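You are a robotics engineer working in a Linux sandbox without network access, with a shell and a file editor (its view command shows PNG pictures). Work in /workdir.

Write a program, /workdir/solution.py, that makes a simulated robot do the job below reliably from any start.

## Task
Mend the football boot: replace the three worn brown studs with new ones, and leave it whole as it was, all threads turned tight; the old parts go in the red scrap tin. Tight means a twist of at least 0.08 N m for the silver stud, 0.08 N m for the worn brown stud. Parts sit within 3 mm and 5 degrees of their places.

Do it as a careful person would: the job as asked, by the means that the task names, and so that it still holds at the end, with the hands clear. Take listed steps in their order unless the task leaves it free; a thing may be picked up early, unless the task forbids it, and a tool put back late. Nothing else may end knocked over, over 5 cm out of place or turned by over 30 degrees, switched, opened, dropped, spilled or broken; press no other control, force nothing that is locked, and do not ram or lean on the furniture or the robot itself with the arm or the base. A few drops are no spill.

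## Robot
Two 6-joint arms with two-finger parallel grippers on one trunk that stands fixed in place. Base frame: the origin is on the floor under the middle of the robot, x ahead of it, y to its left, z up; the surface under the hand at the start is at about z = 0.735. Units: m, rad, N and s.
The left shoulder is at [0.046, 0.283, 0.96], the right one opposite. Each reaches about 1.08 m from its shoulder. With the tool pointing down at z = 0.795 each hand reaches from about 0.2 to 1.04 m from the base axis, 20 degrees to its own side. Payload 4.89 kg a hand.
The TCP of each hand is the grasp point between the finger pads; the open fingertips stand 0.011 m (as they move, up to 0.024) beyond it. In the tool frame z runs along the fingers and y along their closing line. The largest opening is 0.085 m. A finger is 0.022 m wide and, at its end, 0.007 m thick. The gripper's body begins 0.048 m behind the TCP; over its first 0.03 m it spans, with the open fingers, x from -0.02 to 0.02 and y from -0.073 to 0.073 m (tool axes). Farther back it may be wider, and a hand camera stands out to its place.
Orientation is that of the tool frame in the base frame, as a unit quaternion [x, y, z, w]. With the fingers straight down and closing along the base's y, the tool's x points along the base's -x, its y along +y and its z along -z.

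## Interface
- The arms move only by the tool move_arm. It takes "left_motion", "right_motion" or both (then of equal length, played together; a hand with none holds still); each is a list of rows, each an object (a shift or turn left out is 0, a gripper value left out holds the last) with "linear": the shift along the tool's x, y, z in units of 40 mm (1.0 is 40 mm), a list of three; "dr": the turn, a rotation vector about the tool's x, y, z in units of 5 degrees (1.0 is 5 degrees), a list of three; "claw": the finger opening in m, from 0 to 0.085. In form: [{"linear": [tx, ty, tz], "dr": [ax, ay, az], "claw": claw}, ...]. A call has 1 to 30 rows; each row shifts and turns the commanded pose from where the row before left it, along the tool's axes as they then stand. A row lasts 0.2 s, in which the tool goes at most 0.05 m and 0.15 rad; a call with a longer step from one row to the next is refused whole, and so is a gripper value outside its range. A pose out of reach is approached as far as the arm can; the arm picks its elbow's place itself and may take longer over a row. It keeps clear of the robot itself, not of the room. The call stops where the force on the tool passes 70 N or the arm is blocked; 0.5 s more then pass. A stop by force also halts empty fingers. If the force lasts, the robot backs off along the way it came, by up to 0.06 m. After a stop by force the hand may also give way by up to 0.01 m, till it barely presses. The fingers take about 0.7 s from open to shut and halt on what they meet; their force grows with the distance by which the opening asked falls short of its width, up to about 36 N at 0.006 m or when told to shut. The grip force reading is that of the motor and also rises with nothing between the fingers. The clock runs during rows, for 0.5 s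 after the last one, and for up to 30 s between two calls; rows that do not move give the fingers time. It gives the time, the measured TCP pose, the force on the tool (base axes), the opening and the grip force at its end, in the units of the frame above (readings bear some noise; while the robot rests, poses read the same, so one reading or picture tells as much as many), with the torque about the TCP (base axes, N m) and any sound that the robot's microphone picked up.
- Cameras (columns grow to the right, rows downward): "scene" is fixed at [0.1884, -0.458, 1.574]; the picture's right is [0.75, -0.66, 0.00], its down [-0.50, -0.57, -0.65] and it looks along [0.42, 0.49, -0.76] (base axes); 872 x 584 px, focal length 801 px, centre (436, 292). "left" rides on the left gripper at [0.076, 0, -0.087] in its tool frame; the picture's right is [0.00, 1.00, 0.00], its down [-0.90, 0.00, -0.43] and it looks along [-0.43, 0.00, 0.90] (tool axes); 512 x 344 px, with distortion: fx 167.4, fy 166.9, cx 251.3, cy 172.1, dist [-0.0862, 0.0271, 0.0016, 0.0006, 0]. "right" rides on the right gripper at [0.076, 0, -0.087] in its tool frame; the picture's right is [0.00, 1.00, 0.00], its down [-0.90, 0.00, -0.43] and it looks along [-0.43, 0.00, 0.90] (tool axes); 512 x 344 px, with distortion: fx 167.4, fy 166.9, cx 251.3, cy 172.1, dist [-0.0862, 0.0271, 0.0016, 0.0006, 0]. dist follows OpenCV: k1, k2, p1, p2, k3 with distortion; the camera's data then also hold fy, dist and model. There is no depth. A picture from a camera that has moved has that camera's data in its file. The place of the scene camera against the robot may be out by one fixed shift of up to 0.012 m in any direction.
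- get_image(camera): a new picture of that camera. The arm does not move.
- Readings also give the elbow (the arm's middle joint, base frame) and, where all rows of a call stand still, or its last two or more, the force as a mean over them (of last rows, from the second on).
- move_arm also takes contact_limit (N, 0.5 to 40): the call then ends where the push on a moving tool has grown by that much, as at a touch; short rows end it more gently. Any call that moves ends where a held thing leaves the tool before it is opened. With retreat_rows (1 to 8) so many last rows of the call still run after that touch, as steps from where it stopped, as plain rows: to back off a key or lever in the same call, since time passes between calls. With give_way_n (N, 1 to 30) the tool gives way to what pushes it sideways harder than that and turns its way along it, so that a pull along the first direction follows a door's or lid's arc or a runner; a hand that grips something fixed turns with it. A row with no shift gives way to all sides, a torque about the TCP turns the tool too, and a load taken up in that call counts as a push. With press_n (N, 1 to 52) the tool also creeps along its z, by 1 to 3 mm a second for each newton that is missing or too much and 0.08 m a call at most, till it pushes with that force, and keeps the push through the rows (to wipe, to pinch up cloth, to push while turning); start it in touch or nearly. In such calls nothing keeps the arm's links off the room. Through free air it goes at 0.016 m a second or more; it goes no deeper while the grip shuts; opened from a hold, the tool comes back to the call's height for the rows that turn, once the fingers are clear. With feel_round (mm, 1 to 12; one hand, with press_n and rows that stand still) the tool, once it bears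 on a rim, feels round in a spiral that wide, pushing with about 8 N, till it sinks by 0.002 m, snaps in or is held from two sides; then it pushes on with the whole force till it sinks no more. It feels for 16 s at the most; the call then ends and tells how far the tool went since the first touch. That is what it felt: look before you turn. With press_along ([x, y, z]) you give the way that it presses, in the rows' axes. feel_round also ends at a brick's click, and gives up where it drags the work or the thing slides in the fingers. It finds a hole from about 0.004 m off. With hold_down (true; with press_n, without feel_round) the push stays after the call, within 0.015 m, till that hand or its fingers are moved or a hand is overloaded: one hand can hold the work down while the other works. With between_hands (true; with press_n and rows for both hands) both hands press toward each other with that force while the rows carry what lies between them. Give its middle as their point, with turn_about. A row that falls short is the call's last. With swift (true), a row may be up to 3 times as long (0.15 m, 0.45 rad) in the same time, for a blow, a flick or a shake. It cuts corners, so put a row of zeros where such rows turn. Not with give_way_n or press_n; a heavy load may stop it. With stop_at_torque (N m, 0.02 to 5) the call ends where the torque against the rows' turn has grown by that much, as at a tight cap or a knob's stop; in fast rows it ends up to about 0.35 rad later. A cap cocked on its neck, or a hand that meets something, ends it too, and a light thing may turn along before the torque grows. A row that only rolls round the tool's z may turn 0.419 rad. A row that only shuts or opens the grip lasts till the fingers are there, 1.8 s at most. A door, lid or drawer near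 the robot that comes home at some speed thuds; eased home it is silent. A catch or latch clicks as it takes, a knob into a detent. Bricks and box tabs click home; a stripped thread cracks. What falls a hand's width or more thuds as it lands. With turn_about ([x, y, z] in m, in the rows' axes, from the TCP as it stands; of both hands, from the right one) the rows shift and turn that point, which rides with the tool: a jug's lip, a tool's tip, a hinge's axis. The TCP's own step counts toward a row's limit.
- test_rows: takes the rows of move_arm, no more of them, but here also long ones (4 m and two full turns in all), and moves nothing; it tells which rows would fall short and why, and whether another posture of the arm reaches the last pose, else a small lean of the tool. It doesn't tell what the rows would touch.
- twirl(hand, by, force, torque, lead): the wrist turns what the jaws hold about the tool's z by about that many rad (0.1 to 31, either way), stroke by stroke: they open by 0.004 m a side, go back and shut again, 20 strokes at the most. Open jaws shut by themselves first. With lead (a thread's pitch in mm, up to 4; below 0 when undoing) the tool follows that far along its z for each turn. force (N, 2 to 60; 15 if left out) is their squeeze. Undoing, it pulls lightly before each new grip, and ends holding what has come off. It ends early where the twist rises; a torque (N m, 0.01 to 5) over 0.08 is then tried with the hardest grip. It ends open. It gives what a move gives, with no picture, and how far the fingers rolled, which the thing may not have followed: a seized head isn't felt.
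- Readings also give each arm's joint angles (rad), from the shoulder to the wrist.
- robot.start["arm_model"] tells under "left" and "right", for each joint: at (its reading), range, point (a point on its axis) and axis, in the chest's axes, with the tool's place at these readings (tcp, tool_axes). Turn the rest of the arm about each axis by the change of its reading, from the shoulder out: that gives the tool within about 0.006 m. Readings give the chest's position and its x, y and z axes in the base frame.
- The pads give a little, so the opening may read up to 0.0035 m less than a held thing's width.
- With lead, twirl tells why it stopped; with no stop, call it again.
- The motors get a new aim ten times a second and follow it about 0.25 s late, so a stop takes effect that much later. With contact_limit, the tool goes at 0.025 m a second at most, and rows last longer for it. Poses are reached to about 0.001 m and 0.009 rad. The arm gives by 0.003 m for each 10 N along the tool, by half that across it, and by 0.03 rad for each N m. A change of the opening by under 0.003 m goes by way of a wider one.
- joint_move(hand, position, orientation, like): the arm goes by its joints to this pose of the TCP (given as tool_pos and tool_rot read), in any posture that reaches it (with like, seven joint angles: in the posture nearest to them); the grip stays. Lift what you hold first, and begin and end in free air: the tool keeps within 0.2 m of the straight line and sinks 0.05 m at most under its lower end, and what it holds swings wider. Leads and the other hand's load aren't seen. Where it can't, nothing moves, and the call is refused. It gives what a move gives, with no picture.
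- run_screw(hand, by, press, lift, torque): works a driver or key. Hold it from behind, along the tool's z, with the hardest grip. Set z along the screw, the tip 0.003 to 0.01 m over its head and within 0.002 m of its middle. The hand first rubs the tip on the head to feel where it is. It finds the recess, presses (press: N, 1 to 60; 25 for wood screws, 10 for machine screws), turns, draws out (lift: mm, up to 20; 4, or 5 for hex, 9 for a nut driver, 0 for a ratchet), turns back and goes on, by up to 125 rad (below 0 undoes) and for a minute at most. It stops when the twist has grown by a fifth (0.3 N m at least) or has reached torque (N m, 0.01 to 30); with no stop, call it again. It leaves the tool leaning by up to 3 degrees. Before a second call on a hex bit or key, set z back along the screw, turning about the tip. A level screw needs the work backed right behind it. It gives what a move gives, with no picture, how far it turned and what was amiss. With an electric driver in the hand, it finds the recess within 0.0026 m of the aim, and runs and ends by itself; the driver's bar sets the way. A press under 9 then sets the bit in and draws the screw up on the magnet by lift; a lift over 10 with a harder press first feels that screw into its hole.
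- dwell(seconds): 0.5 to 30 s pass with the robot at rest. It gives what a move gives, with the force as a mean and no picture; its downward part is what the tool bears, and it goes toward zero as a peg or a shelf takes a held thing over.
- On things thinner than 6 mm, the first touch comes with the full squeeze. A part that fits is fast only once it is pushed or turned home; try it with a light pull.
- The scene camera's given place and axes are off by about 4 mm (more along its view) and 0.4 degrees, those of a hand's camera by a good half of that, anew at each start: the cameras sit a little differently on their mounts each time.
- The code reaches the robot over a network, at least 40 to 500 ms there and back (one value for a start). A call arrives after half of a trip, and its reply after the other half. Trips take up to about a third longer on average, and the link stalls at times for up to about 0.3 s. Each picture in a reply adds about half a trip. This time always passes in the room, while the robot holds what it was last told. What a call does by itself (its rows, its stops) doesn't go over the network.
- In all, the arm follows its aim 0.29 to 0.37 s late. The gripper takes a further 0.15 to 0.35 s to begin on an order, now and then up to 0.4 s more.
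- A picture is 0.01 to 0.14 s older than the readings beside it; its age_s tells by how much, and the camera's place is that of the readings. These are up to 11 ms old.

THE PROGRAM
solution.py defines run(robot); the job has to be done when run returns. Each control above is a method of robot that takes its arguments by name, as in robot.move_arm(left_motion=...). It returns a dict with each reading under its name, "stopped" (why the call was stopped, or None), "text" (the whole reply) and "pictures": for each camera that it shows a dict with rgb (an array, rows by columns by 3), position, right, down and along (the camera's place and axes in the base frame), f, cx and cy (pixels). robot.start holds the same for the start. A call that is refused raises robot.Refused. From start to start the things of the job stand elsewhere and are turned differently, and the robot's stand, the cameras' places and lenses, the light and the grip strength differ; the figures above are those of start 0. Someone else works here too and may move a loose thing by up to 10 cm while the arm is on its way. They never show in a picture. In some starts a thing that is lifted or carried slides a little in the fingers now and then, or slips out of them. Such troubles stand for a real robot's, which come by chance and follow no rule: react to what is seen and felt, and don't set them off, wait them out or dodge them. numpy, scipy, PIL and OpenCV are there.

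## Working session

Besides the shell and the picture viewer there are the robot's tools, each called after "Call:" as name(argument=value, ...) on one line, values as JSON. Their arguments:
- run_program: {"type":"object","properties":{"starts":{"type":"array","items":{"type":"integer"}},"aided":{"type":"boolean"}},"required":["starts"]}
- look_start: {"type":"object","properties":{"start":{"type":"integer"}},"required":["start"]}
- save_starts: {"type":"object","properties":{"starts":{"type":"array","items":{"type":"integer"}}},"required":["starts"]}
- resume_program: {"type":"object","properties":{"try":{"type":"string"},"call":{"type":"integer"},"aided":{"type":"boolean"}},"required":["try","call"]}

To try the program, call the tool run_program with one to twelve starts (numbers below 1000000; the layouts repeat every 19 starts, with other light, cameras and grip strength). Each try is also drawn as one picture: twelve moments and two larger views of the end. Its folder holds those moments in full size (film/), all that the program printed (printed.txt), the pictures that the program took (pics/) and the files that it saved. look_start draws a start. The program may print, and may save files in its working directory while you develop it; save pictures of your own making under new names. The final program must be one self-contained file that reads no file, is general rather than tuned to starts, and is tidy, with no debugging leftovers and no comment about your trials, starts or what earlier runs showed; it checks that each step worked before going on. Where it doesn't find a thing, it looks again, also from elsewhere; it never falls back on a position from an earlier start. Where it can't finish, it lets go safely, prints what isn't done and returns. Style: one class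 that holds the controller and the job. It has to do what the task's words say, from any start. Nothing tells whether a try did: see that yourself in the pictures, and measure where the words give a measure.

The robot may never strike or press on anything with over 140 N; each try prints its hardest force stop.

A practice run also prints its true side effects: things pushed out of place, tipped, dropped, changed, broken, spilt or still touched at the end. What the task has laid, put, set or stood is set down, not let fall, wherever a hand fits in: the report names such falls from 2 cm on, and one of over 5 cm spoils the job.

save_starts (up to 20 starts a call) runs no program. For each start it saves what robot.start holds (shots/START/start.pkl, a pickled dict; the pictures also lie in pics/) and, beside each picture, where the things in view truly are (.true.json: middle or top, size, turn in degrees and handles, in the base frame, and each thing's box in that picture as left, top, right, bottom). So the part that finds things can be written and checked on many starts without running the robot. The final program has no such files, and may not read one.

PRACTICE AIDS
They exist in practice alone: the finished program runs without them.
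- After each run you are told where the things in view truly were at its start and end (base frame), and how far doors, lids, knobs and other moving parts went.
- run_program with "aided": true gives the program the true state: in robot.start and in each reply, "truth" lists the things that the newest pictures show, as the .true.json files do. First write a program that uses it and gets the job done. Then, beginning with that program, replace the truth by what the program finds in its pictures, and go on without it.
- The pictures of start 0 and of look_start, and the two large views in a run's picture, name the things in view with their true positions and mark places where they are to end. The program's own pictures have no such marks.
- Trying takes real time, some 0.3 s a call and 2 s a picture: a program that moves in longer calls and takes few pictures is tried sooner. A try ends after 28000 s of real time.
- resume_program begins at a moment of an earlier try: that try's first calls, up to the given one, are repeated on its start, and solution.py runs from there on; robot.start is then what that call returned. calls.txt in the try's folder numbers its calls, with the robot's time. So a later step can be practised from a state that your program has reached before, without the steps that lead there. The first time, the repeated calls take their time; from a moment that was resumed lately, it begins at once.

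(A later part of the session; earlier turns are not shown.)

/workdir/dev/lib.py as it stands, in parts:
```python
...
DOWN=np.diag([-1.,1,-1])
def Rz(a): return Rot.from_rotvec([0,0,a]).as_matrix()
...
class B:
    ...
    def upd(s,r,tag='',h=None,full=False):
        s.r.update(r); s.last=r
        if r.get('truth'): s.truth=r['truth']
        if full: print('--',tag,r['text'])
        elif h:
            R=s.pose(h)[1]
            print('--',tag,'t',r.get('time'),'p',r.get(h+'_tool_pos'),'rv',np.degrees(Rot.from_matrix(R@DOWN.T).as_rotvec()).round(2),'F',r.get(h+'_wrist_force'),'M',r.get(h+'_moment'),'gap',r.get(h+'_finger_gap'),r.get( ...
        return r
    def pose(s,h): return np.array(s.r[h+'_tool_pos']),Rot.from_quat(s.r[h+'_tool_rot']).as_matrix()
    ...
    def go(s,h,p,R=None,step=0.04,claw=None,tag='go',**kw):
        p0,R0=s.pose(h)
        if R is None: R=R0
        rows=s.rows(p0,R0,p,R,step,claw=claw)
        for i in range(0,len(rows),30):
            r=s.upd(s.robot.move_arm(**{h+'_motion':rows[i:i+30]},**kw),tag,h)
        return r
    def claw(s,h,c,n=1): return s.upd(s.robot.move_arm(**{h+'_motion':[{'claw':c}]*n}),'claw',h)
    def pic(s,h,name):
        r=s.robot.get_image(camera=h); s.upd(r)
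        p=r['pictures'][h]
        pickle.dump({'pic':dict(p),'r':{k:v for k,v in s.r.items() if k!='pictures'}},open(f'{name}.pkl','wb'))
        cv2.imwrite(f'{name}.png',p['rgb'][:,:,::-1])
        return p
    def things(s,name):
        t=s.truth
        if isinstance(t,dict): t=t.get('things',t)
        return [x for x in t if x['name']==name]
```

```bash
cd /workdir; ls -R runs/003_start0 | head -60; head -c 6000 runs/003_start0/printed.txt | cut -c1-700; cat runs/003_start0/calls.txt | cut -c1-300
```

```text
runs/003_start0:
a0.pkl
a0.png
a1.pkl
a1.png
a2.pkl
a2.png
a3.pkl
a3.png
a4.pkl
a4.png
calls.txt
film
film.png
pics
printed.txt
solution.py

runs/003_start0/film:
00_0s.png
01_0s.png
02_8s.png
03_8s.png
04_8s.png
05_14s.png
06_14s.png
07_57s.png
08_57s.png
09_57s.png
10_57s.png
11_57s.png

runs/003_start0/pics:
000_left.json
000_left.png
000_right.json
000_right.png
000_scene.json
000_scene.png
002_right.json
002_right.png
004_right.json
004_right.png
007_right.json
007_right.png
011_right.json
011_right.png
015_right.json
015_right.png
<class '__main__.Robot'> ['Refused', 'start'] /workdir/runs/003_start0
[{'name': 'silver stud', 'centre': [0.519, 0.054, 0.746], 'size': [0.018, 0.016, 0.022], 'yaw': -129.0, 'tilt': 0, 'foot_top_z': [0.735, 0.757]}, {'name': 'silver stud', 'centre': [0.599, 0.048, 0.853], 'size': [0.018, 0.016, 0.022], 'yaw': -90.0, 'tilt': 0, 'foot_top_z': [0.842, 0.864]}, {'name': 'silver stud', 'centre': [0.549, -0.074, 0.853], 'size': [0.018, 0.016, 0.022], 'yaw': -90.0, 'tilt': 0, 'foot_top_z': [0.842, 0.864]}, {'name': 'silver stud', 'centre': [0.599, 0.106, 0.746], 'size': [0.018, 0.016, 0.022], 'yaw': -164.0, 'tilt': 0, 'foot_top_z': [0.735, 0.757]}, {'name': 'silver stud', 'centre': [0.669, -0.163, 0.746], 'size': [0.018, 0.016, 0.022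], 'yaw': -68.0, 'tilt': 0, 'foot_
-- go t 2.5 p [0.5551, -0.1305, 0.9797] rv [-0.11  0.    0.  ] F [-1.0, 0.6, -0.5] M [-0.01, 0.0, 0.01] gap 0.0304 0.1 stop None ["right joints allow a turn about the tool's z of: [2.618, -3.316]"]
1.6223981380462646 dict_keys(['stopped', 'text', 'time', 'left_tool_pos', 'left_tool_rot', 'left_wrist_force', 'left_moment', 'left_finger_gap', 'left_grip_force', 'left_joint angles', 'left_elbow', 'right_tool_pos', 'right_tool_rot', 'right_wrist_force', 'right_moment', 'right_finger_gap', 'right_grip_force', 'right_joint angles', 'right_elbow', "right joints allow a turn about the tool's z of", 'chest position', 'chest axes', 'truth', 'pictures']) []
time: 2.5
left_tool_pos: [0.64, 0.2257, 1.0438]
left_tool_rot: [0.0, 1.0, 0.0, 0.0]
left_wrist_force: [-0.5, -0.2, -1.7]
left_moment: [0.02, 0.02, -0.02]
left_finger_gap: 0.0851
left_grip_force: 0.1
left_joint angles: [0.103, 0.272, 0.0, 1.515, 1.785, 1.571, 0.103]
left_elbow: [0.1757, 0.4017, 1.3709]
right_tool_pos: [0.5551, -0.1305, 0.9797]
right_tool_rot: [0.0, 1.0, -0.001, 0.0]
right_wrist_force: [-1.0, 0.6, -0.5]
right_moment: [-0.01, 0.0, 0.01]
right_finger_gap: 0.0304
right_grip_force: 0.1
right_joint angles: [0.293, 0.229, 0.0, 1.74, 1.969, 1.573, 0.295]
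right_elbow: [0.1469, -0.3852, 1.3719]
right joints allow a turn about the tool's z of: [2.618, -3.316]
chest position: [0.0001, 0.0002, 0.9601]
chest axes: [[1.0, 0.0, 0.0], [0.0, 1.0, -0.0001], [0.0, 0.0001, 1.0]]
-- go t 4.2 p [0.5562, -0.1299, 0.8998] rv [0.   0.11 0.  ] F [0.4, -0.8, -1.1] M [-0.01, -0.02, -0.01] gap 0.03 0.1 stop None ["right joints allow a turn about the tool's z of: [2.618, -3.316]"]
-- go t 8.2 p [0.5566, -0.1297, 0.8734] rv [-0.13 -0.25 89.84] F [-0.2, 0.4, 0.5] M [-0.01, -0.02, -0.01] gap 0.03 0.0 stop None ["right joints allow a turn about the tool's z of: [4.189, -1.745]"]
-- go t 10.4 p [0.5566, -0.1299, 0.8675] rv [ 0.   -0.13 89.84] F [0.9, -0.2, 0.1] M [0.03, -0.01, 0.0] gap 0.0307 0.1 stop stopped in row 6 (right hand): the force on the tool changed by as much as was asked; the commanded pose now lies on the row's line, as far along as the tool got ["right joints allow a turn about the tool's z of: [4.189, -1.745]", "stopped in row 6 (right hand): the force on the tool changed by as much as was asked; the commanded pose now lies on the row's line, as far along as the tool got"]
-- go t 11.6 p [0.5566, -0.1299, 0.8707] rv [-0.13 -0.25 89.84] F [-0.7, -0.6, -0.4] M [0.0, 0.05, 0.02] gap 0.0307 0.0 stop None ["right joints allow a turn about the tool's z of: [4.189, -1.745]"]
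-- claw t 13.1 p [0.556, -0.1297, 0.8715] rv [ 0.   -0.13 89.92] F [-2.9, -0.5, 2.6] M [0.0, 0.04, 0.0] gap 0.0156 35.8 stop None ["right joints allow a turn about the tool's z of: [4.189, -1.745]"]
-- tw time: 56.8
left_tool_pos: [0.6401, 0.2256, 1.0438]
left_tool_rot: [0.0, 1.0, 0.0, 0.0]
left_wrist_force: [-0.6, 0.2, -0.1]
left_mean force: [0.1, -0.04, -0.08]
left_moment: [0.01, 0.02, 0.01]
left_finger_gap: 0.0851
left_grip_force: 0.1
left_joint angles: [0.103, 0.272, 0.0, 1.515, 1.785, 1.571, 0.103]
left_elbow: [0.1757, 0.4017, 1.3709]
right_tool_pos: [0.556, -0.1297, 0.873]
right_tool_rot: [0.709, -0.705, -0.001, -0.002]
right_wrist_force: [-0.3, 0.0, 1.5]
right_mean force: [0.01, 0.0, -0.07]
right_moment: [0.01, -0.02, 0.03]
right_finger_gap: 0.0249
right_grip_force: 0.0
right_joint angles: [0.293, 0.361, 0.0, 1.878, 2.241, 1.567, -1.283]
right_elbow: [0.2007, -0.3692, 1.3608]
chest position: [0.0001, 0.0001, 0.9601]
chest axes: [[1.0, 0.0, 0.0], [0.0, 1.0, 0.0], [0.0, 0.0, 1.0]]
fingers rolled: -6.283
strokes: 4
59.23045873641968
[{'name': 'worn brown stud', 'c
1 2.5 s move_arm
2 2.7 s get_image
3 4.2 s move_arm
4 4.5 s get_image
5 8.2 s move_arm
6 8.4 s get_image
7 10.4 s move_arm
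8 11.6 s move_arm
9 13.1 s move_arm
10 13.4 s get_image
11 56.8 s twirl
12 57.0 s get_image
```

View /workdir/runs/003_start0/film.png

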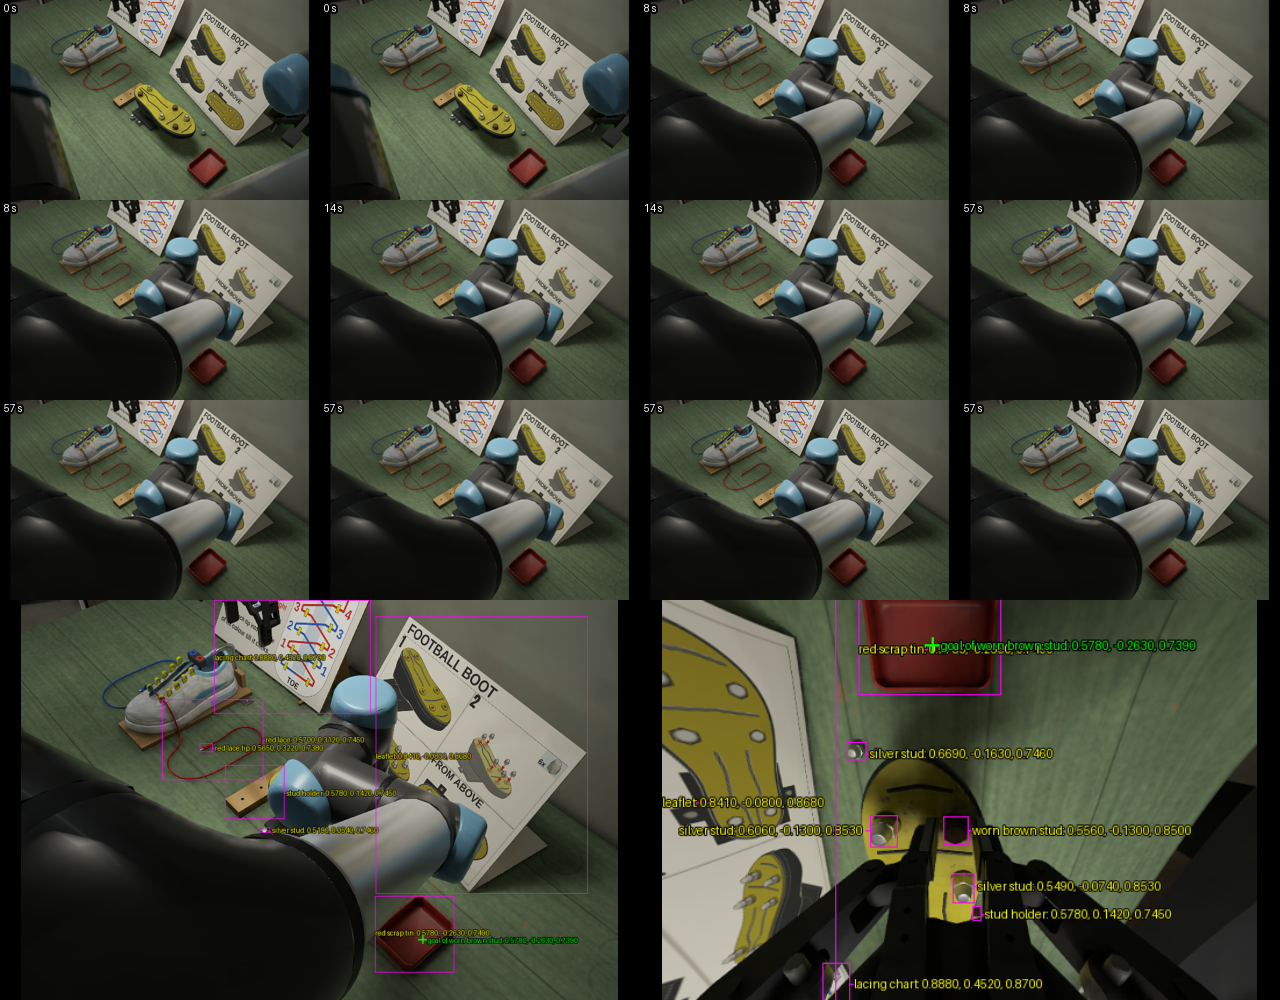

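```bash
cd /workdir && cat > dev/mont.py <<'E'
import sys,cv2,numpy as np
# usage: mont.py out scale cols [crop x0,y0,x1,y1] files
out,sc,cols=sys.argv[1],float(sys.argv[2]),int(sys.argv[3]); fs=sys.argv[4:]; crop=None
if ',' in fs[0]: crop=[int(x) for x in fs[0].split(',')]; fs=fs[1:]
ims=[]
for f in fs:
    im=cv2.imread(f)
    if crop: im=im[crop[1]:crop[3],crop[0]:crop[2]]
    im=cv2.resize(im,None,fx=sc,fy=sc,interpolation=cv2.INTER_CUBIC if sc>=1 else cv2.INTER_AREA)
    if ims and im.shape!=ims[0].shape: im=cv2.resize(im,ims[0].shape[1::-1])
    cv2.putText(im,f.split('/')[-1][:-4],(3,14),0,.5,(255,255,255),1); ims.append(im)
while len(ims)%cols: ims.append(np.zeros_like(ims[0]))
cv2.imwrite(out,np.vstack([np.hstack(ims[i:i+cols]) for i in range(0,len(ims),cols)]))
E
python3 dev/mont.py dev/m.png 1.5 2 runs/003_start0/a[0-3].png; cat runs/003_start0/pics/00[247]_right.json
```

```text
{"position": [0.479, -0.1315, 1.0665], "right": [0.0002, 1.0, -0.0011], "down": [0.9035, 0.0003, 0.4286], "along": [0.4286, -0.0011, -0.9035], "f": 167.4, "cx": 251.3, "cy": 172.1, "fy": 166.9, "dist": [-0.0862, 0.0271, 0.0016, 0.0006, 0], "model": "radial", "age_s": 0.079}{"position": [0.4803, -0.1306, 0.9866], "right": [-0.0002, 1.0, -0.0007], "down": [0.9035, 0.0004, 0.4286], "along": [0.4286, -0.0006, -0.9035], "f": 167.4, "cx": 251.3, "cy": 172.1, "fy": 166.9, "dist": [-0.0862, 0.0271, 0.0016, 0.0006, 0], "model": "radial", "age_s": 0.074}{"position": [0.5558, -0.2064, 0.9598], "right": [-1.0, 0.0022, -0.0023], "down": [0.0009, 0.9031, 0.4294], "along": [0.003, 0.4294, -0.9031], "f": 167.4, "cx": 251.3, "cy": 172.1, "fy": 166.9, "dist": [-0.0862, 0.0271, 0.0016, 0.0006, 0], "model": "radial", "age_s": 0.08}
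```

View /workdir/dev/m.png

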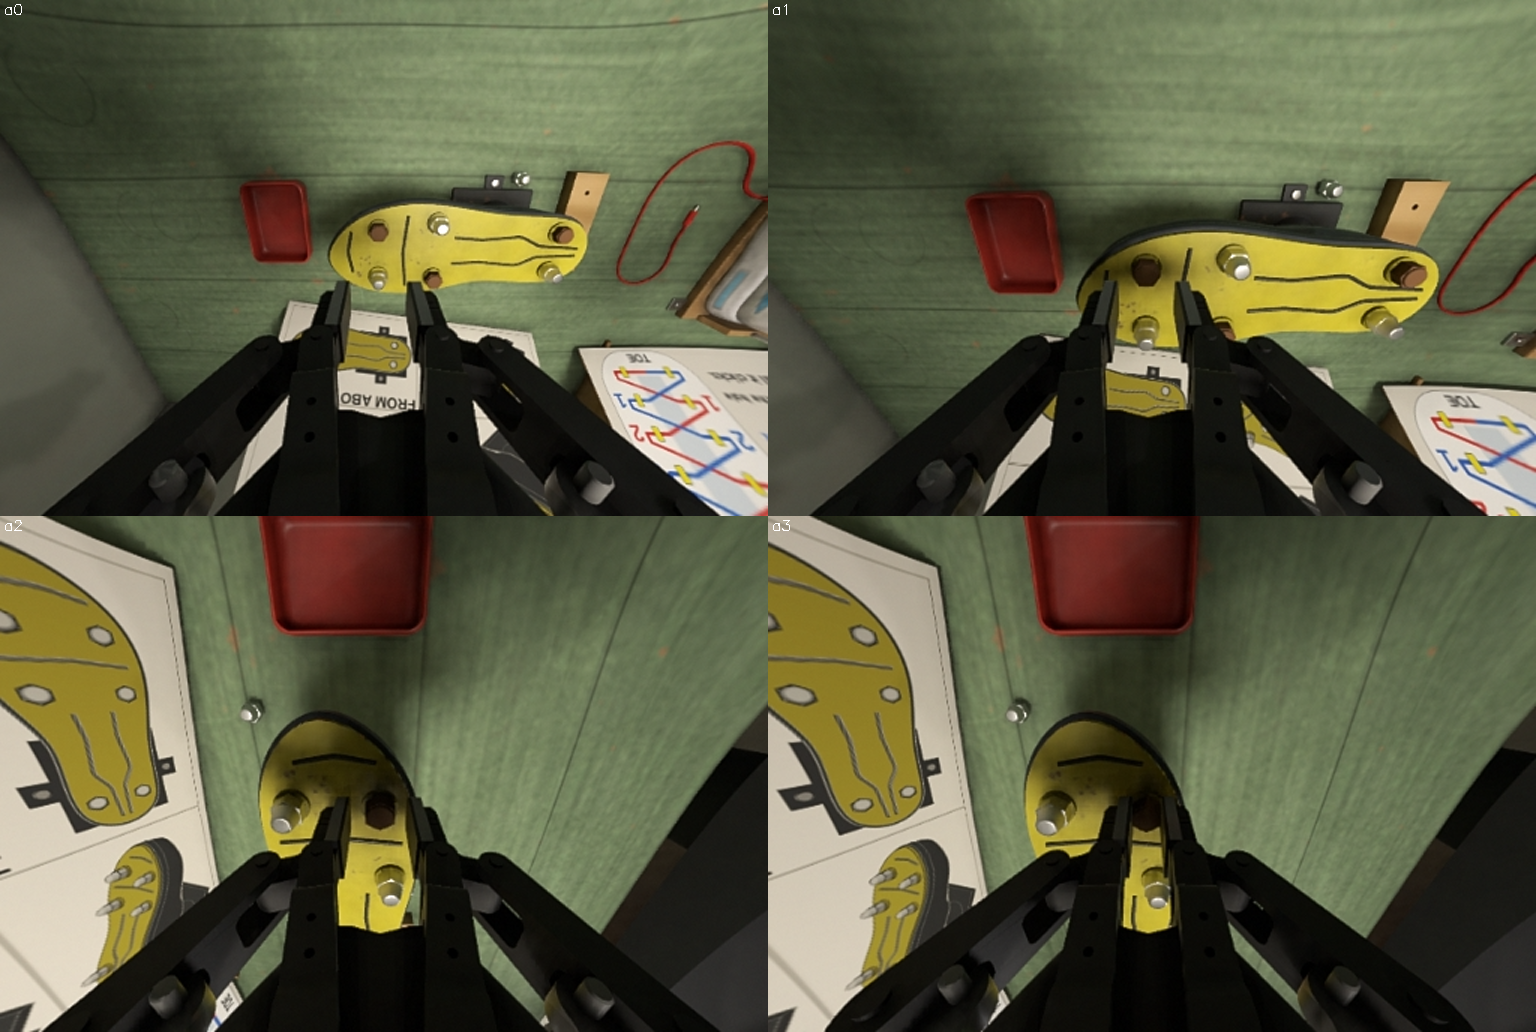

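```bash
cd /workdir && python3 - <<'E'
import re
s=open('dev/lib.py').read()
s=s.replace("if not l.startswith(('left_','right_','chest','time','pictures'))]","if not l.startswith(('left_','right_','chest','time','pictures','stopped','right joints','left joints'))], r.get(h+'_mean force',''),flush=True")
s=s.replace("'stop',r['stopped']","(r['stopped'] or '')[:70]")
s+='''    def roll(s,h,a,dz=0.0,claw=None,tail=0,rate=0.41,**kw):
        n=int(np.ceil(abs(a)/rate))
        row={'linear':[0,0,dz/n/0.04],'dr':[0,0,float(np.degrees(a/n)/5)]}
        if claw is not None: row['claw']=claw
        return s.upd(s.robot.move_arm(**{h+'_motion':[row]*n+[{'linear':[0,0,0]}]*tail},**kw),'roll%.0f'%np.degrees(a),h)
    def dz(s,h,dz,tail=0,**kw):
        return s.upd(s.robot.move_arm(**{h+'_motion':[{'linear':[0,0,dz/0.04]}]+[{'linear':[0,0,0]}]*tail},**kw),'dz%.4f'%dz,h)
'''
open('dev/lib.py','w').write(s)
E
cat > dev/e2.py <<'E'
def run(robot):
    b=B(robot); h='right'; D=np.radians
    b.roll(h,D(180))
    for k in range(8):
        t=time.time()
        b.claw(h,0.0)
        b.roll(h,-D(240),dz=-0.00067,tail=3)
        r=b.dz(h,-0.002,tail=3)
        print([ (x['centre'],x['yaw'],x['foot_top_z']) for x in b.things('worn brown stud') if x['centre'][1]<-0.1])
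        if r['right_mean force'][2]>-1.0: print('free?'); break
        b.dz(h,0.002)
        b.claw(h,0.026)
        b.roll(h,D(240))
        print('real',time.time()-t)
    b.pic(h,'b0')
    b.dz(h,-0.02); b.pic(h,'b1')
    print(b.things('worn brown stud'))
    p,R=b.pose(h)
    b.go(h,p+[0,0,0.02]); b.pic(h,'b2')
E
cat dev/lib.py dev/e2.py > solution.py
```

```text
(no output)
```

Call:
resume_program(try="003_start0", call=12, aided=true)

```text
start 0: the program ran to its end; ended at 162 s after 51 calls; force stops 0; side effects: worn stud is still touched; picture: runs/004_start0/film.png
truly, at the start (base frame, m): silver stud middle [0.519, 0.054, 0.746], turned -129.0 degrees; silver stud middle [0.599, 0.048, 0.853], turned -90.0 degrees; silver stud middle [0.549, -0.074, 0.853], turned -90.0 degrees; silver stud middle [0.599, 0.106, 0.746], turned -164.0 degrees; silver stud middle [0.669, -0.163, 0.746], turned -68.0 degrees; silver stud middle [0.606, -0.13, 0.853], turned -90.0 degrees; worn brown stud middle [0.557, 0.048, 0.849], turned -90.0 degrees; worn brown stud middle [0.607, -0.074, 0.849], turned -90.0 degrees; worn brown stud middle [0.556, -0.13, 0.849], turned -90.0 degrees; scrap tin top [0.578, -0.263, 0.739], turned -90.0 degrees; stud holder middle [0.578, 0.142, 0.745], turned -90.0 degrees; red lace middle [0.57, 0.312, 0.745]; red lace tip middle [0.565, 0.322, 0.738], turned -91.0 degrees; red scrap tin middle [0.578, -0.263, 0.749], turned -90.0 degrees; lacing chart middle [0.888, 0.452, 0.87], turned -90.0 degrees; leaflet middle [0.841, -0.08, 0.868], turned -100.0 degrees
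truly, at the end (base frame, m): silver stud middle [0.519, 0.054, 0.746], turned -129.0 degrees; silver stud middle [0.599, 0.048, 0.853], turned -90.0 degrees; silver stud middle [0.549, -0.074, 0.853], turned -90.0 degrees; silver stud middle [0.599, 0.106, 0.746], turned -164.0 degrees; silver stud middle [0.669, -0.163, 0.746], turned -68.0 degrees; silver stud middle [0.606, -0.13, 0.853], turned -90.0 degrees; worn brown stud middle [0.557, 0.048, 0.849], turned -90.0 degrees; worn brown stud middle [0.607, -0.074, 0.849], turned -90.0 degrees; worn brown stud middle [0.555, -0.129, 0.897], turned 30.0 degrees; scrap tin top [0.578, -0.263, 0.739], turned -90.0 degrees; red scrap tin middle [0.578, -0.263, 0.749], turned -90.0 degrees; leaflet middle [0.841, -0.08, 0.868], turned -100.0 degrees; stud holder middle [0.578, 0.142, 0.745], turned -90.0 degrees; red lace middle [0.57, 0.312, 0.745]; red lace tip middle [0.565, 0.322, 0.738], turned -91.0 degrees; lacing chart middle [0.888, 0.452, 0.87], turned -90.0 degrees
6  [] 
-- claw t 134.7 p [0.5559, -0.1297, 0.88] rv [ -0.31  -0.31 150.2 ] F [1.0, 0.3, -0.1] M [-0.01, -0.01, 0.01] gap 0.0258 0.1  [] [0.7, -0.36, -0.6]
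-- roll240 t 137.8 p [0.5561, -0.1294, 0.8796] rv [  0.51   0.13 -90.16] F [0.7, -0.7, 0.1] M [0.03, 0.0, 0.02] gap 0.0258 0.0  [] 
real 15.98578405380249
-- claw t 139.4 p [0.5561, -0.1295, 0.8796] rv [  0.51   0.25 -90.08] F [-0.8, 0.3, 0.4] M [-0.01, -0.03, 0.02] gap 0.0161 36.0  [] [-0.43, 0.1, 0.02]
-- roll-240 t 143.1 p [0.5567, -0.1305, 0.8801] rv [ -0.16   0.   150.2 ] F [-0.5, -3.5, 0.0] M [-0.05, 0.05, 0.0] gap 0.0161 35.4  [] [-0.08, -3.28, 0.07]
-- dz-0.0020 t 144.8 p [0.5567, -0.1305, 0.8802] rv [  0.    0.  150.2] F [0.8, -3.7, -5.3] M [-0.09, 0.04, 0.01] gap 0.0161 35.5  [] [-0.18, -3.94, -4.7]
[([0.556, -0.13, 0.854], 150.0, [0.846, 0.862])]
-- dz0.0020 t 146.0 p [0.5567, -0.1305, 0.8803] rv [ -0.16   0.   150.2 ] F [-1.1, -3.7, 0.2] M [-0.03, 0.08, -0.01] gap 0.0161 35.6  [] 
-- claw t 147.9 p [0.5567, -0.1305, 0.8803] rv [  0.     0.   150.34] F [-0.2, 0.1, -0.5] M [-0.01, -0.02, 0.01] gap 0.0259 0.0  [] [-0.11, -0.17, -0.36]
-- roll240 t 151.0 p [0.556, -0.1295, 0.8805] rv [  0.38   0.   -89.92] F [0.3, -0.1, 0.2] M [-0.02, 0.0, 0.0] gap 0.0259 0.1  [] 
real 13.547239065170288
-- claw t 152.6 p [0.5558, -0.1295, 0.8804] rv [  0.38   0.   -89.84] F [0.0, 0.6, -0.1] M [0.02, 0.0, 0.02] gap 0.0162 35.7  [] [-0.29, 0.01, 0.23]
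-- roll-240 t 156.4 p [0.5562, -0.1299, 0.8818] rv [ -0.16  -0.16 149.98] F [0.9, -2.2, -0.1] M [-0.06, -0.02, -0.01] gap 0.0162 35.7  [] [1.18, -2.62, -0.16]
-- dz-0.0020 t 158.1 p [0.5556, -0.1295, 0.8843] rv [  0.16  -0.16 149.87] F [0.1, -0.5, -0.1] M [0.04, 0.01, 0.03] gap 0.0162 35.8  [] [-0.07, -0.22, -0.17]
[([0.555, -0.129, 0.858], 30.0, [0.85, 0.865])]
free?
-- dz-0.0200 t 159.6 p [0.5555, -0.1297, 0.9039] rv [  0.16  -0.16 149.87] F [-0.1, -0.3, 0.8] M [0.01, -0.02, 0.0] gap 0.0162 35.3  [] 
[{'name': 'worn brown stud', 'centre': [0.557, 0.048, 0.849], 'size': [0.018, 0.016, 0.016], 'yaw': -90.0, 'tilt': 0, 'foot_top_z': [0.842, 0.857]}, {'name': 'worn brown stud', 'centre': [0.607, -0.074, 0.849], 'size': [0.018, 0.016, 0.016], 'yaw': -90.0, 'tilt': 0, 'foot_top_z': [0.842, 0.857]}, {'name': 'worn brown stud', 'centre': [0.555, -0.129, 0.877], 'size': [0.018, 0.016, 0.016], 'yaw': 30.0, 'tilt': 0, 'foot_top_z': [0.869, 0.885]}]
-- go t 161.2 p [0.5557, -0.1294, 0.9236] rv [  0.16  -0.16 149.87] F [0.4, -0.1, 0.3] M [0.01, 0.03, 0.01] gap 0.0162 35.9  []
```

```bash
cd /workdir; cut -c1-170 runs/004_start0/printed.txt | head -42;  python3 dev/mont.py dev/m.png 4 3 190,130,320,250 runs/004_start0/b[0-2].png
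```

```text
-- roll180 t 59.4 p [0.556, -0.1293, 0.8732] rv [  0.38  -0.13 -90.16] F [-0.2, -0.2, -0.2] M [0.0, -0.01, 0.0] gap 0.0248 0.0  [] 
-- claw t 61.0 p [0.5559, -0.1293, 0.8732] rv [  0.38  -0.13 -90.16] F [0.4, 0.2, -0.7] M [0.02, 0.0, -0.02] gap 0.0159 36.0  [] [-0.29, -0.05, 0.18]
-- roll-240 t 64.7 p [0.5567, -0.1303, 0.8736] rv [  0.16   0.   150.2 ] F [-0.1, -3.3, 0.4] M [-0.04, -0.02, -0.04] gap 0.0159 36.3  [] [0.81, -3.52, 0.3]
-- dz-0.0020 t 66.4 p [0.5568, -0.1303, 0.8737] rv [  0.16   0.16 150.2 ] F [1.4, -4.0, -4.2] M [-0.09, 0.0, 0.04] gap 0.0159 36.2  [] [1.23, -3.73, -4.39]
[([0.556, -0.13, 0.851], 150.0, [0.843, 0.859])]
-- dz0.0020 t 67.6 p [0.5568, -0.1303, 0.8737] rv [  0.16   0.16 150.2 ] F [-0.2, -4.2, 0.9] M [-0.06, -0.01, 0.0] gap 0.0159 36.1  [] 
-- claw t 69.5 p [0.5567, -0.1303, 0.8737] rv [  0.16   0.16 150.34] F [-0.2, -0.2, -1.2] M [0.01, 0.0, 0.01] gap 0.0256 0.1  [] [0.03, -0.08, -0.12]
-- roll240 t 72.7 p [0.5564, -0.1289, 0.8741] rv [  0.38   0.13 -90.  ] F [0.1, 0.7, 0.8] M [-0.01, 0.0, -0.01] gap 0.026 0.2  [] 
real 14.627418756484985
-- claw t 74.2 p [0.5559, -0.1288, 0.874] rv [  0.25   0.25 -89.84] F [-1.8, 0.1, -0.2] M [-0.02, 0.03, -0.03] gap 0.016 36.0  [] [-1.19, -0.12, 0.14]
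-- roll-240 t 77.9 p [0.5572, -0.1307, 0.8744] rv [ -0.16   0.   150.34] F [3.2, -4.1, -1.8] M [-0.03, -0.12, -0.04] gap 0.016 36.1  [] [2.63, -3.67, -1.49]
-- dz-0.0020 t 79.6 p [0.5572, -0.1308, 0.8745] rv [  0.16  -0.16 150.45] F [2.2, -1.0, -6.8] M [-0.02, -0.11, 0.07] gap 0.016 35.8  [] [3.44, -1.19, -6.27]
[([0.556, -0.13, 0.851], 30.0, [0.843, 0.859])]
-- dz0.0020 t 80.8 p [0.5572, -0.1307, 0.8745] rv [ -0.16  -0.16 150.34] F [4.0, -2.7, -2.6] M [-0.05, -0.14, 0.03] gap 0.016 35.6  [] 
-- claw t 82.8 p [0.5572, -0.1307, 0.8746] rv [ -0.16  -0.16 150.45] F [-0.9, 0.6, 1.0] M [-0.02, 0.0, -0.01] gap 0.0257 0.0  [] [-0.25, 0.06, -0.06]
-- roll240 t 85.9 p [0.5559, -0.129, 0.8755] rv [  0.38   0.38 -90.16] F [0.2, -0.8, 0.7] M [0.01, 0.02, -0.04] gap 0.026 0.1  [] 
real 16.220232009887695
-- claw t 87.4 p [0.5561, -0.1291, 0.8755] rv [  0.51   0.38 -90.  ] F [0.6, -0.2, -1.4] M [-0.02, -0.02, -0.02] gap 0.0157 35.2  [] [0.47, -0.08, 0.08]
-- roll-240 t 91.2 p [0.5568, -0.1305, 0.8761] rv [ -0.31   0.   150.09] F [2.8, -4.0, 0.5] M [-0.06, -0.05, -0.05] gap 0.0157 36.2  [] [2.66, -4.43, -0.26]
-- dz-0.0020 t 92.9 p [0.5568, -0.1305, 0.8761] rv [ -0.16  -0.16 150.2 ] F [2.7, -1.3, -4.4] M [-0.03, -0.13, -0.01] gap 0.0157 36.2  [] [3.07, -1.43, -4.64]
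[([0.556, -0.13, 0.852], -90.0, [0.844, 0.86])]
-- dz0.0020 t 94.0 p [0.5568, -0.1305, 0.8761] rv [ -0.16  -0.16 150.2 ] F [2.4, -1.8, 0.2] M [-0.04, -0.07, 0.0] gap 0.0157 35.1  [] 
-- claw t 95.6 p [0.5559, -0.1298, 0.8763] rv [ -0.16  -0.16 150.2 ] F [0.0, 0.1, 1.1] M [-0.03, -0.01, 0.0] gap 0.026 0.1  [] [0.64, -0.6, -0.16]
-- roll240 t 98.7 p [0.5557, -0.1297, 0.8762] rv [  0.25  -0.13 -89.84] F [0.2, -0.4, -0.4] M [-0.02, -0.01, 0.04] gap 0.026 0.1  [] 
real 16.088801860809326
-- claw t 100.4 p [0.5558, -0.1297, 0.8763] rv [  0.25  -0.13 -89.84] F [0.9, -0.3, 0.8] M [0.01, -0.03, 0.0] gap 0.0161 35.5  [] [0.32, -0.07, -0.02]
-- roll-240 t 104.1 p [0.5563, -0.1302, 0.8768] rv [  0.16  -0.47 150.34] F [-0.9, -2.0, -2.0] M [-0.04, -0.01, 0.01] gap 0.0161 35.7  [] [-1.43, -2.52, -1.55]
-- dz-0.0020 t 105.8 p [0.5563, -0.1302, 0.8769] rv [  0.16  -0.31 150.2 ] F [-1.4, -1.9, -6.0] M [-0.13, 0.02, -0.04] gap 0.0161 35.6  [] [-0.83, -2.41, -6.45]
[([0.556, -0.13, 0.852], 150.0, [0.845, 0.86])]
-- dz0.0020 t 107.0 p [0.5563, -0.1303, 0.8769] rv [  0.16  -0.62 150.09] F [0.1, -1.1, -4.4] M [0.01, 0.0, 0.0] gap 0.0161 35.7  [] 
-- claw t 108.5 p [0.5563, -0.1304, 0.878] rv [  0.16  -0.78 149.98] F [0.3, 0.7, 0.3] M [0.01, 0.03, -0.02] gap 0.0259 0.0  [] [-0.29, -0.07, -0.96]
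-- roll240 t 111.7 p [0.5562, -0.1296, 0.878] rv [  0.51   0.13 -90.08] F [0.2, 0.4, -0.5] M [0.0, -0.02, -0.04] gap 0.0259 0.1  [] 
real 16.085358381271362
-- claw t 113.4 p [0.556, -0.1295, 0.878] rv [  0.38   0.13 -90.08] F [-0.7, -0.7, 0.2] M [-0.01, 0.0, -0.01] gap 0.0159 36.0  [] [-0.3, 0.15, 0.08]
-- roll-240 t 117.1 p [0.5564, -0.1304, 0.8784] rv [ -0.16  -0.31 150.34] F [0.5, -3.2, -1.1] M [-0.08, -0.01, -0.01] gap 0.0159 35.6  [] [0.35, -3.43, 0.05]
-- dz-0.0020 t 118.8 p [0.5564, -0.1304, 0.8785] rv [  0.    -0.16 150.34] F [1.3, -4.0, -4.5] M [-0.1, 0.01, -0.04] gap 0.0159 36.0  [] [0.57, -3.6, -3.7]
[([0.556, -0.13, 0.853], 30.0, [0.845, 0.861])]
-- dz0.0020 t 120.0 p [0.5564, -0.1304, 0.8785] rv [ -0.16  -0.31 150.34] F [-0.2, -4.2, 0.9] M [-0.06, 0.02, -0.01] gap 0.0159 35.6  [] 
-- claw t 121.9 p [0.5564, -0.1304, 0.8785] rv [  0.    -0.31 150.45] F [-0.5, 0.5, 0.0] M [0.0, -0.01, 0.0] gap 0.0259 0.1  [] [0.06, -0.01, 0.05]
-- roll240 t 125.0 p [0.5561, -0.1294, 0.8786] rv [  0.25  -0.   -90.16] F [0.1, -0.3, 0.8] M [-0.02, 0.0, -0.02] gap 0.0259 0.0  [] 
real 14.284691333770752
-- claw t 126.6 p [0.5559, -0.1294, 0.8786] rv [  0.25  -0.   -90.16] F [-1.2, 0.5, 0.7] M [-0.02, 0.01, -0.02] gap 0.0162 35.8  [] [-0.36, 0.22, 0.13]
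```

View /workdir/dev/m.png

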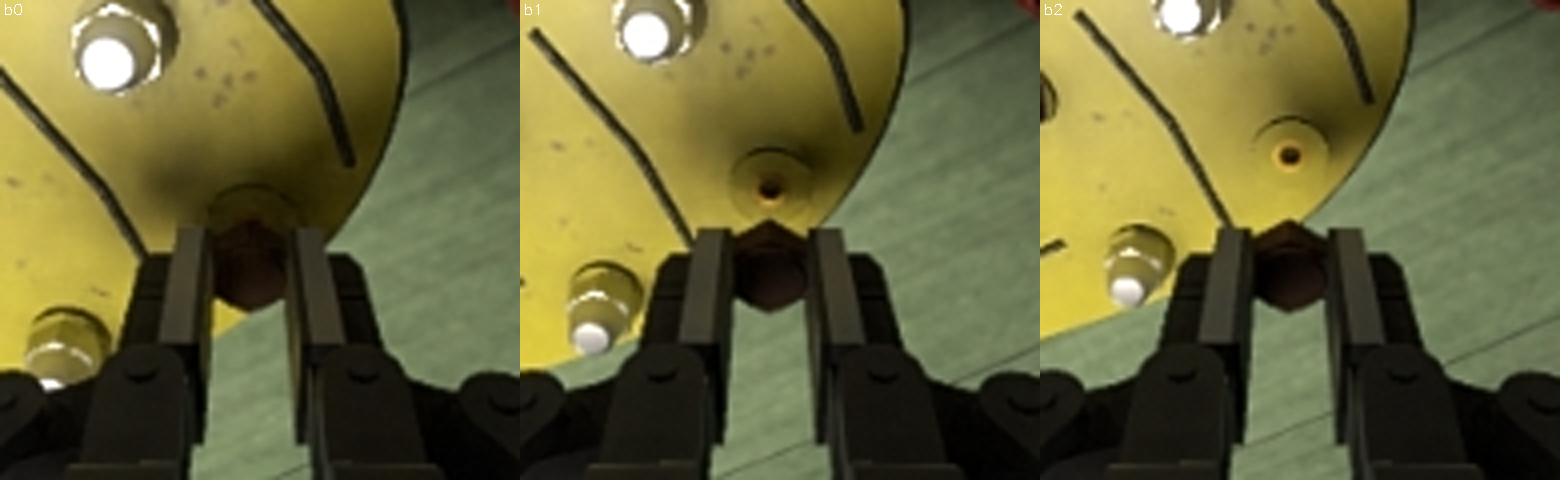

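```bash
cd /workdir && cat >> dev/lib.py <<'E'
    def at(s,h,p,R=None,**kw):
        s.go(h,p,R,**kw)
        if np.linalg.norm(s.pose(h)[0]-p)>0.0004 and not s.last['stopped']: s.go(h,p,R,tag='fix')
    def near(s,name,p):
        l=s.things(name)
        if not l: return None
        x=min(l,key=lambda t:np.linalg.norm(np.array(t['centre'])-p)); print('   T',name,x['centre'],x['yaw'],x['tilt'],x['foot_top_z']); return x
E
cat > dev/e3.py <<'E'
def run(robot):
    b=B(robot); h='right'; D=np.radians; S='silver stud'
    R=Rz(D(150))@DOWN
    b.go(h,[0.578,-0.275,0.92],R); b.pic(h,'c0')
    b.go(h,[0.578,-0.275,0.78],R)
    b.go(h,[0.578,-0.275,0.755],R,step=0.004,contact_limit=2)
    b.dz(h,-0.001); b.claw(h,0.028); b.go(h,[0.578,-0.275,0.92],R); b.pic(h,'c1')
    s=np.array([0.669,-0.163,0.746])
    b.go(h,[s[0],s[1],0.92],R,claw=0.035); b.pic(h,'c2')
    b.at(h,[s[0],s[1],0.80],R); b.pic(h,'c3')
    b.at(h,[s[0],s[1],0.7635],R,contact_limit=3); b.pic(h,'c4')
    b.claw(h,0.0); b.near(S,s); b.pic(h,'c5');b.near(S,s)
    b.go(h,[s[0],s[1],0.92],R); b.pic(h,'c6'); b.near(S,b.pose(h)[0])
    R=Rz(D(150))@DOWN
    b.go(h,[0.556,-0.13,0.92],R); b.pic(h,'c7')
    b.at(h,[0.556,-0.13,0.885],R); b.pic(h,'c8'); b.near(S,b.pose(h)[0])
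    b.go(h,[0.556,-0.13,0.865],R,step=0.001,contact_limit=2); b.pic(h,'c9'); b.near(S,b.pose(h)[0])
E
cat dev/lib.py dev/e3.py > solution.py
```

```text
(no output)
```

Call:
resume_program(try="004_start0", call=51, aided=true)

```text
start 0: the program ran to its end; ended at 174 s after 27 calls; force stops 0; side effects: boot stud is still touched; picture: runs/005_start0/film.png
truly, at the start (base frame, m): silver stud middle [0.519, 0.054, 0.746], turned -129.0 degrees; silver stud middle [0.599, 0.048, 0.853], turned -90.0 degrees; silver stud middle [0.549, -0.074, 0.853], turned -90.0 degrees; silver stud middle [0.599, 0.106, 0.746], turned -164.0 degrees; silver stud middle [0.669, -0.163, 0.746], turned -68.0 degrees; silver stud middle [0.606, -0.13, 0.853], turned -90.0 degrees; worn brown stud middle [0.557, 0.048, 0.849], turned -90.0 degrees; worn brown stud middle [0.607, -0.074, 0.849], turned -90.0 degrees; worn brown stud middle [0.556, -0.13, 0.849], turned -90.0 degrees; scrap tin top [0.578, -0.263, 0.739], turned -90.0 degrees; stud holder middle [0.578, 0.142, 0.745], turned -90.0 degrees; red lace middle [0.57, 0.312, 0.745]; red lace tip middle [0.565, 0.322, 0.738], turned -91.0 degrees; red scrap tin middle [0.578, -0.263, 0.749], turned -90.0 degrees; lacing chart middle [0.888, 0.452, 0.87], turned -90.0 degrees; leaflet middle [0.841, -0.08, 0.868], turned -100.0 degrees
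truly, at the end (base frame, m): silver stud middle [0.519, 0.054, 0.746], turned -129.0 degrees; silver stud middle [0.599, 0.048, 0.853], turned -90.0 degrees; silver stud middle [0.549, -0.074, 0.853], turned -90.0 degrees; silver stud middle [0.599, 0.106, 0.746], turned -164.0 degrees; silver stud middle [0.556, -0.13, 0.873], turned -89.0 degrees; silver stud middle [0.606, -0.13, 0.853], turned -90.0 degrees; worn brown stud middle [0.557, 0.048, 0.849], turned -90.0 degrees; worn brown stud middle [0.607, -0.074, 0.849], turned -90.0 degrees; worn brown stud middle [0.556, -0.13, 0.854], turned 111.0 degrees; scrap tin top [0.577, -0.265, 0.739], turned -90.0 degrees; red scrap tin middle [0.577, -0.265, 0.749], turned -90.0 degrees; leaflet middle [0.841, -0.08, 0.868], turned -100.0 degrees; stud holder middle [0.578, 0.142, 0.745], turned -90.0 degrees; red lace middle [0.57, 0.312, 0.745]; red lace tip middle [0.565, 0.322, 0.738], turned -91.0 degrees; lacing chart middle [0.888, 0.452, 0.87], turned -90.0 degrees
v [  0.16  -0.31 150.09] F [-0.2, 0.0, 0.1] M [0.05, 0.0, -0.02] gap 0.0 29.0  [] 
-- go t 148.4 p [0.5783, -0.2747, 0.7629] rv [  0.16  -0.16 150.09] F [-0.5, 1.0, 0.6] M [0.0, -0.01, 0.0] gap 0.0 28.5 stopped in row 7 (right hand): the force on the tool changed by as muc [] 
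-- dz-0.0010 t 149.5 p [0.5781, -0.2749, 0.764] rv [  0.16  -0.31 150.09] F [-0.3, 0.0, -0.2] M [0.0, -0.01, -0.01] gap 0.0 28.8  [] 
-- claw t 151.0 p [0.5781, -0.2749, 0.764] rv [  0.16  -0.31 150.09] F [0.2, -0.7, 0.4] M [-0.01, -0.05, 0.0] gap 0.028 0.1  [] [-0.17, 0.07, -0.05]
-- go t 152.8 p [0.5773, -0.2732, 0.9204] rv [ -0.31   0.47 149.73] F [0.1, 0.6, 0.4] M [0.03, -0.01, 0.0] gap 0.028 0.1  [] 
-- go t 155.1 p [0.6689, -0.1644, 0.9191] rv [  0.16  -0.16 150.34] F [-0.1, -0.5, 0.2] M [-0.02, -0.02, -0.03] gap 0.0348 0.0  [] 
-- go t 157.1 p [0.6682, -0.1623, 0.8005] rv [ -0.16   0.16 149.73] F [0.6, 0.0, -0.5] M [0.02, 0.03, 0.0] gap 0.0348 0.0  [] 
-- fix t 158.4 p [0.6692, -0.1631, 0.7995] rv [ -0.16   0.16 150.2 ] F [0.1, 0.9, -0.8] M [-0.01, 0.01, 0.07] gap 0.0348 0.0  [] 
-- go t 161.2 p [0.6697, -0.163, 0.7645] rv [  0.47  -0.16 149.73] F [0.0, 0.0, 0.2] M [0.04, -0.01, 0.0] gap 0.0348 0.0  [] 
-- fix t 162.3 p [0.6699, -0.163, 0.7635] rv [ -0.16   0.16 150.2 ] F [0.6, 0.0, 0.2] M [-0.01, 0.01, 0.01] gap 0.0348 0.1  [] 
-- claw t 164.3 p [0.6698, -0.163, 0.7634] rv [ -0.16   0.16 150.2 ] F [-0.5, 0.0, 0.0] M [0.02, -0.01, 0.0] gap 0.018 35.8  [] [0.08, 0.03, 0.04]
   T silver stud [0.669, -0.163, 0.746] -68.0 1 [0.735, 0.758]
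   T silver stud [0.669, -0.163, 0.746] -68.0 1 [0.735, 0.758]
-- go t 166.5 p [0.6673, -0.1634, 0.9199] rv [  0.16  -0.31 149.73] F [0.0, -0.2, -0.6] M [0.0, 0.01, 0.0] gap 0.018 35.7  [] 
   T silver stud [0.667, -0.163, 0.903] -69.0 2 [0.891, 0.914]
-- go t 168.5 p [0.5573, -0.13, 0.9191] rv [ -0.47   0.   150.2 ] F [-0.7, 0.5, 0.6] M [0.0, -0.02, -0.01] gap 0.018 36.0  [] 
-- go t 170.0 p [0.5562, -0.1296, 0.8893] rv [ -0.16   0.16 150.09] F [-1.0, -2.4, 11.8] M [-0.1, 0.03, -0.01] gap 0.018 36.1  [] 
-- fix t 171.2 p [0.5559, -0.1298, 0.8858] rv [  0.16  -0.16 150.2 ] F [0.0, 1.7, 12.3] M [0.03, 0.05, 0.0] gap 0.0164 35.5  [] 
   T silver stud [0.557, -0.13, 0.873] -89.0 1 [0.861, 0.884]
-- go t 173.0 p [0.5555, -0.13, 0.8857] rv [  0.    -0.31 150.2 ] F [0.3, 1.2, 1.6] M [0.0, 0.02, -0.01] gap 0.0164 35.6 stopped in row 3 (right hand): the force on the tool changed by as muc [] 
   T silver stud [0.556, -0.13, 0.873] -89.0 1 [0.862, 0.884]
```

```bash
cd /workdir; tail -3 runs/004_start0/calls.txt; head -3 runs/005_start0/printed.txt
```

```text
61 159.9 s get_image
62 161.2 s move_arm
63 161.4 s get_image
-- go t 143.9 p [0.5659, -0.188, 0.8956] rv [  0.16  -0.93 150.2 ] F [0.2, 2.4, 0.1] M [-0.16, 0.02, 0.01] gap 0.0 29.1 stopped in row 4 (right hand): the held thing left the tool; the comma [] 
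-- go t 146.1 p [0.5779, -0.2714, 0.7793] rv [  0.16  -0.31 150.09] F [-0.2, 0.0, 0.1] M [0.05, 0.0, -0.02] gap 0.0 29.0  [] 
-- go t 148.4 p [0.5783, -0.2747, 0.7629] rv [  0.16  -0.16 150.09] F [-0.5, 1.0, 0.6] M [0.0, -0.01, 0.0] gap 0.0 28.5 stopped in row 7 (right hand): the force on the tool changed by as muc [] 
```

Call:
resume_program(try="004_start0", call=63, aided=true)

```text
start 0: the program ran to its end; ended at 193 s after 27 calls; force stops 0; side effects: boot stud is still touched; picture: runs/006_start0/film.png
truly, at the start (base frame, m): silver stud middle [0.519, 0.054, 0.746], turned -129.0 degrees; silver stud middle [0.599, 0.048, 0.853], turned -90.0 degrees; silver stud middle [0.549, -0.074, 0.853], turned -90.0 degrees; silver stud middle [0.599, 0.106, 0.746], turned -164.0 degrees; silver stud middle [0.669, -0.163, 0.746], turned -68.0 degrees; silver stud middle [0.606, -0.13, 0.853], turned -90.0 degrees; worn brown stud middle [0.557, 0.048, 0.849], turned -90.0 degrees; worn brown stud middle [0.607, -0.074, 0.849], turned -90.0 degrees; worn brown stud middle [0.556, -0.13, 0.849], turned -90.0 degrees; scrap tin top [0.578, -0.263, 0.739], turned -90.0 degrees; stud holder middle [0.578, 0.142, 0.745], turned -90.0 degrees; red lace middle [0.57, 0.312, 0.745]; red lace tip middle [0.565, 0.322, 0.738], turned -91.0 degrees; red scrap tin middle [0.578, -0.263, 0.749], turned -90.0 degrees; lacing chart middle [0.888, 0.452, 0.87], turned -90.0 degrees; leaflet middle [0.841, -0.08, 0.868], turned -100.0 degrees
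truly, at the end (base frame, m): silver stud middle [0.519, 0.054, 0.746], turned -129.0 degrees; silver stud middle [0.599, 0.048, 0.853], turned -90.0 degrees; silver stud middle [0.549, -0.074, 0.853], turned -90.0 degrees; silver stud middle [0.599, 0.106, 0.746], turned -164.0 degrees; silver stud middle [0.556, -0.13, 0.858], turned -76.0 degrees; silver stud middle [0.606, -0.13, 0.853], turned -90.0 degrees; worn brown stud middle [0.557, 0.048, 0.849], turned -90.0 degrees; worn brown stud middle [0.607, -0.074, 0.849], turned -90.0 degrees; worn brown stud middle [0.577, -0.274, 0.747], turned 30.0 degrees; scrap tin top [0.578, -0.264, 0.739], turned -90.0 degrees; red scrap tin middle [0.578, -0.264, 0.749], turned -90.0 degrees; leaflet middle [0.841, -0.08, 0.868], turned -100.0 degrees; stud holder middle [0.578, 0.142, 0.745], turned -90.0 degrees; red lace middle [0.57, 0.312, 0.745]; red lace tip middle [0.565, 0.322, 0.738], turned -91.0 degrees; lacing chart middle [0.888, 0.452, 0.87], turned -90.0 degrees
, -0.3, -0.8] M [-0.01, 0.01, -0.02] gap 0.016 35.4  [] 
-- go t 166.2 p [0.5785, -0.2743, 0.7735] rv [  0.     0.   150.45] F [0.3, 0.4, 0.2] M [0.01, 0.03, -0.01] gap 0.016 35.5 stopped in row 4 (right hand): the force on the tool changed by as muc [] 
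-- dz-0.0010 t 167.3 p [0.5776, -0.2735, 0.7742] rv [  0.16   0.   150.45] F [0.7, 0.1, -0.4] M [0.0, 0.0, -0.03] gap 0.016 35.4  [] 
-- claw t 169.0 p [0.5777, -0.2735, 0.7743] rv [  0.16   0.   150.45] F [0.5, 0.5, -0.5] M [0.03, -0.01, -0.02] gap 0.0282 0.1  [] [-0.03, 0.12, 0.03]
-- go t 170.7 p [0.5769, -0.2746, 0.9184] rv [  0.    -0.16 149.87] F [0.0, -0.7, -0.6] M [-0.02, -0.03, 0.01] gap 0.0282 0.0  [] 
-- go t 173.0 p [0.6697, -0.1623, 0.9218] rv [  0.16   0.   149.87] F [0.2, -0.5, 0.7] M [0.03, -0.01, -0.02] gap 0.0349 0.2  [] 
-- go t 175.2 p [0.6692, -0.165, 0.7999] rv [ -0.31   0.31 149.87] F [-0.2, 0.3, -0.5] M [-0.01, 0.03, -0.01] gap 0.0349 0.0  [] 
-- fix t 176.3 p [0.6693, -0.1633, 0.7999] rv [  0.31   0.   149.87] F [0.0, 0.2, 0.6] M [0.01, 0.0, -0.03] gap 0.0349 0.1  [] 
-- go t 179.1 p [0.67, -0.1629, 0.7637] rv [ -0.31  -0.16 150.34] F [0.1, 0.0, 0.4] M [-0.02, 0.01, -0.04] gap 0.0349 0.1  [] 
-- fix t 180.2 p [0.6685, -0.1629, 0.7627] rv [ -0.31  -0.16 149.84] F [1.0, -0.7, 0.4] M [0.01, -0.02, 0.0] gap 0.0349 0.0  [] 
-- claw t 182.3 p [0.6685, -0.1627, 0.7628] rv [ -0.31  -0.16 149.84] F [-0.8, 0.7, 0.3] M [0.02, 0.0, 0.01] gap 0.0181 35.9  [] [0.11, -0.25, 0.04]
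   T silver stud [0.669, -0.163, 0.746] -68.0 1 [0.735, 0.758]
   T silver stud [0.669, -0.163, 0.746] -68.0 1 [0.735, 0.758]
-- go t 184.5 p [0.6695, -0.1629, 0.9201] rv [  0.31  -0.16 149.73] F [-0.2, -0.1, -0.4] M [-0.01, -0.03, -0.05] gap 0.0181 35.2  [] 
   T silver stud [0.67, -0.163, 0.903] -68.0 1 [0.892, 0.915]
-- go t 186.5 p [0.5559, -0.1304, 0.9195] rv [  0.     0.47 150.2 ] F [0.6, -0.1, -1.0] M [0.02, -0.01, 0.0] gap 0.0181 36.0  [] 
-- go t 188.0 p [0.5554, -0.1301, 0.8843] rv [ -0.16  -0.16 150.34] F [0.2, 0.3, -0.1] M [-0.02, -0.02, 0.01] gap 0.0181 35.6  [] 
-- fix t 189.2 p [0.5559, -0.1292, 0.8854] rv [ -0.16  -0.16 149.73] F [0.2, 0.7, -0.1] M [0.0, 0.04, 0.01] gap 0.0181 35.3  [] 
   T silver stud [0.556, -0.129, 0.869] -68.0 1 [0.857, 0.88]
-- go t 193.0 p [0.5564, -0.1302, 0.8746] rv [ -0.16   0.   149.73] F [-0.3, -0.1, 1.1] M [0.0, 0.01, -0.01] gap 0.0175 36.2 stopped in row 13 (right hand): the force on the tool changed by as mu [] 
   T silver stud [0.556, -0.13, 0.858] -76.0 0 [0.846, 0.869]
```

```bash
cd /workdir && tail -2 runs/006_start0/calls.txt; python3 dev/mont.py dev/m.png 3 4 190,100,320,250 runs/006_start0/c[2-9].png
```

```text
89 193.0 s move_arm
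90 193.3 s get_image
```

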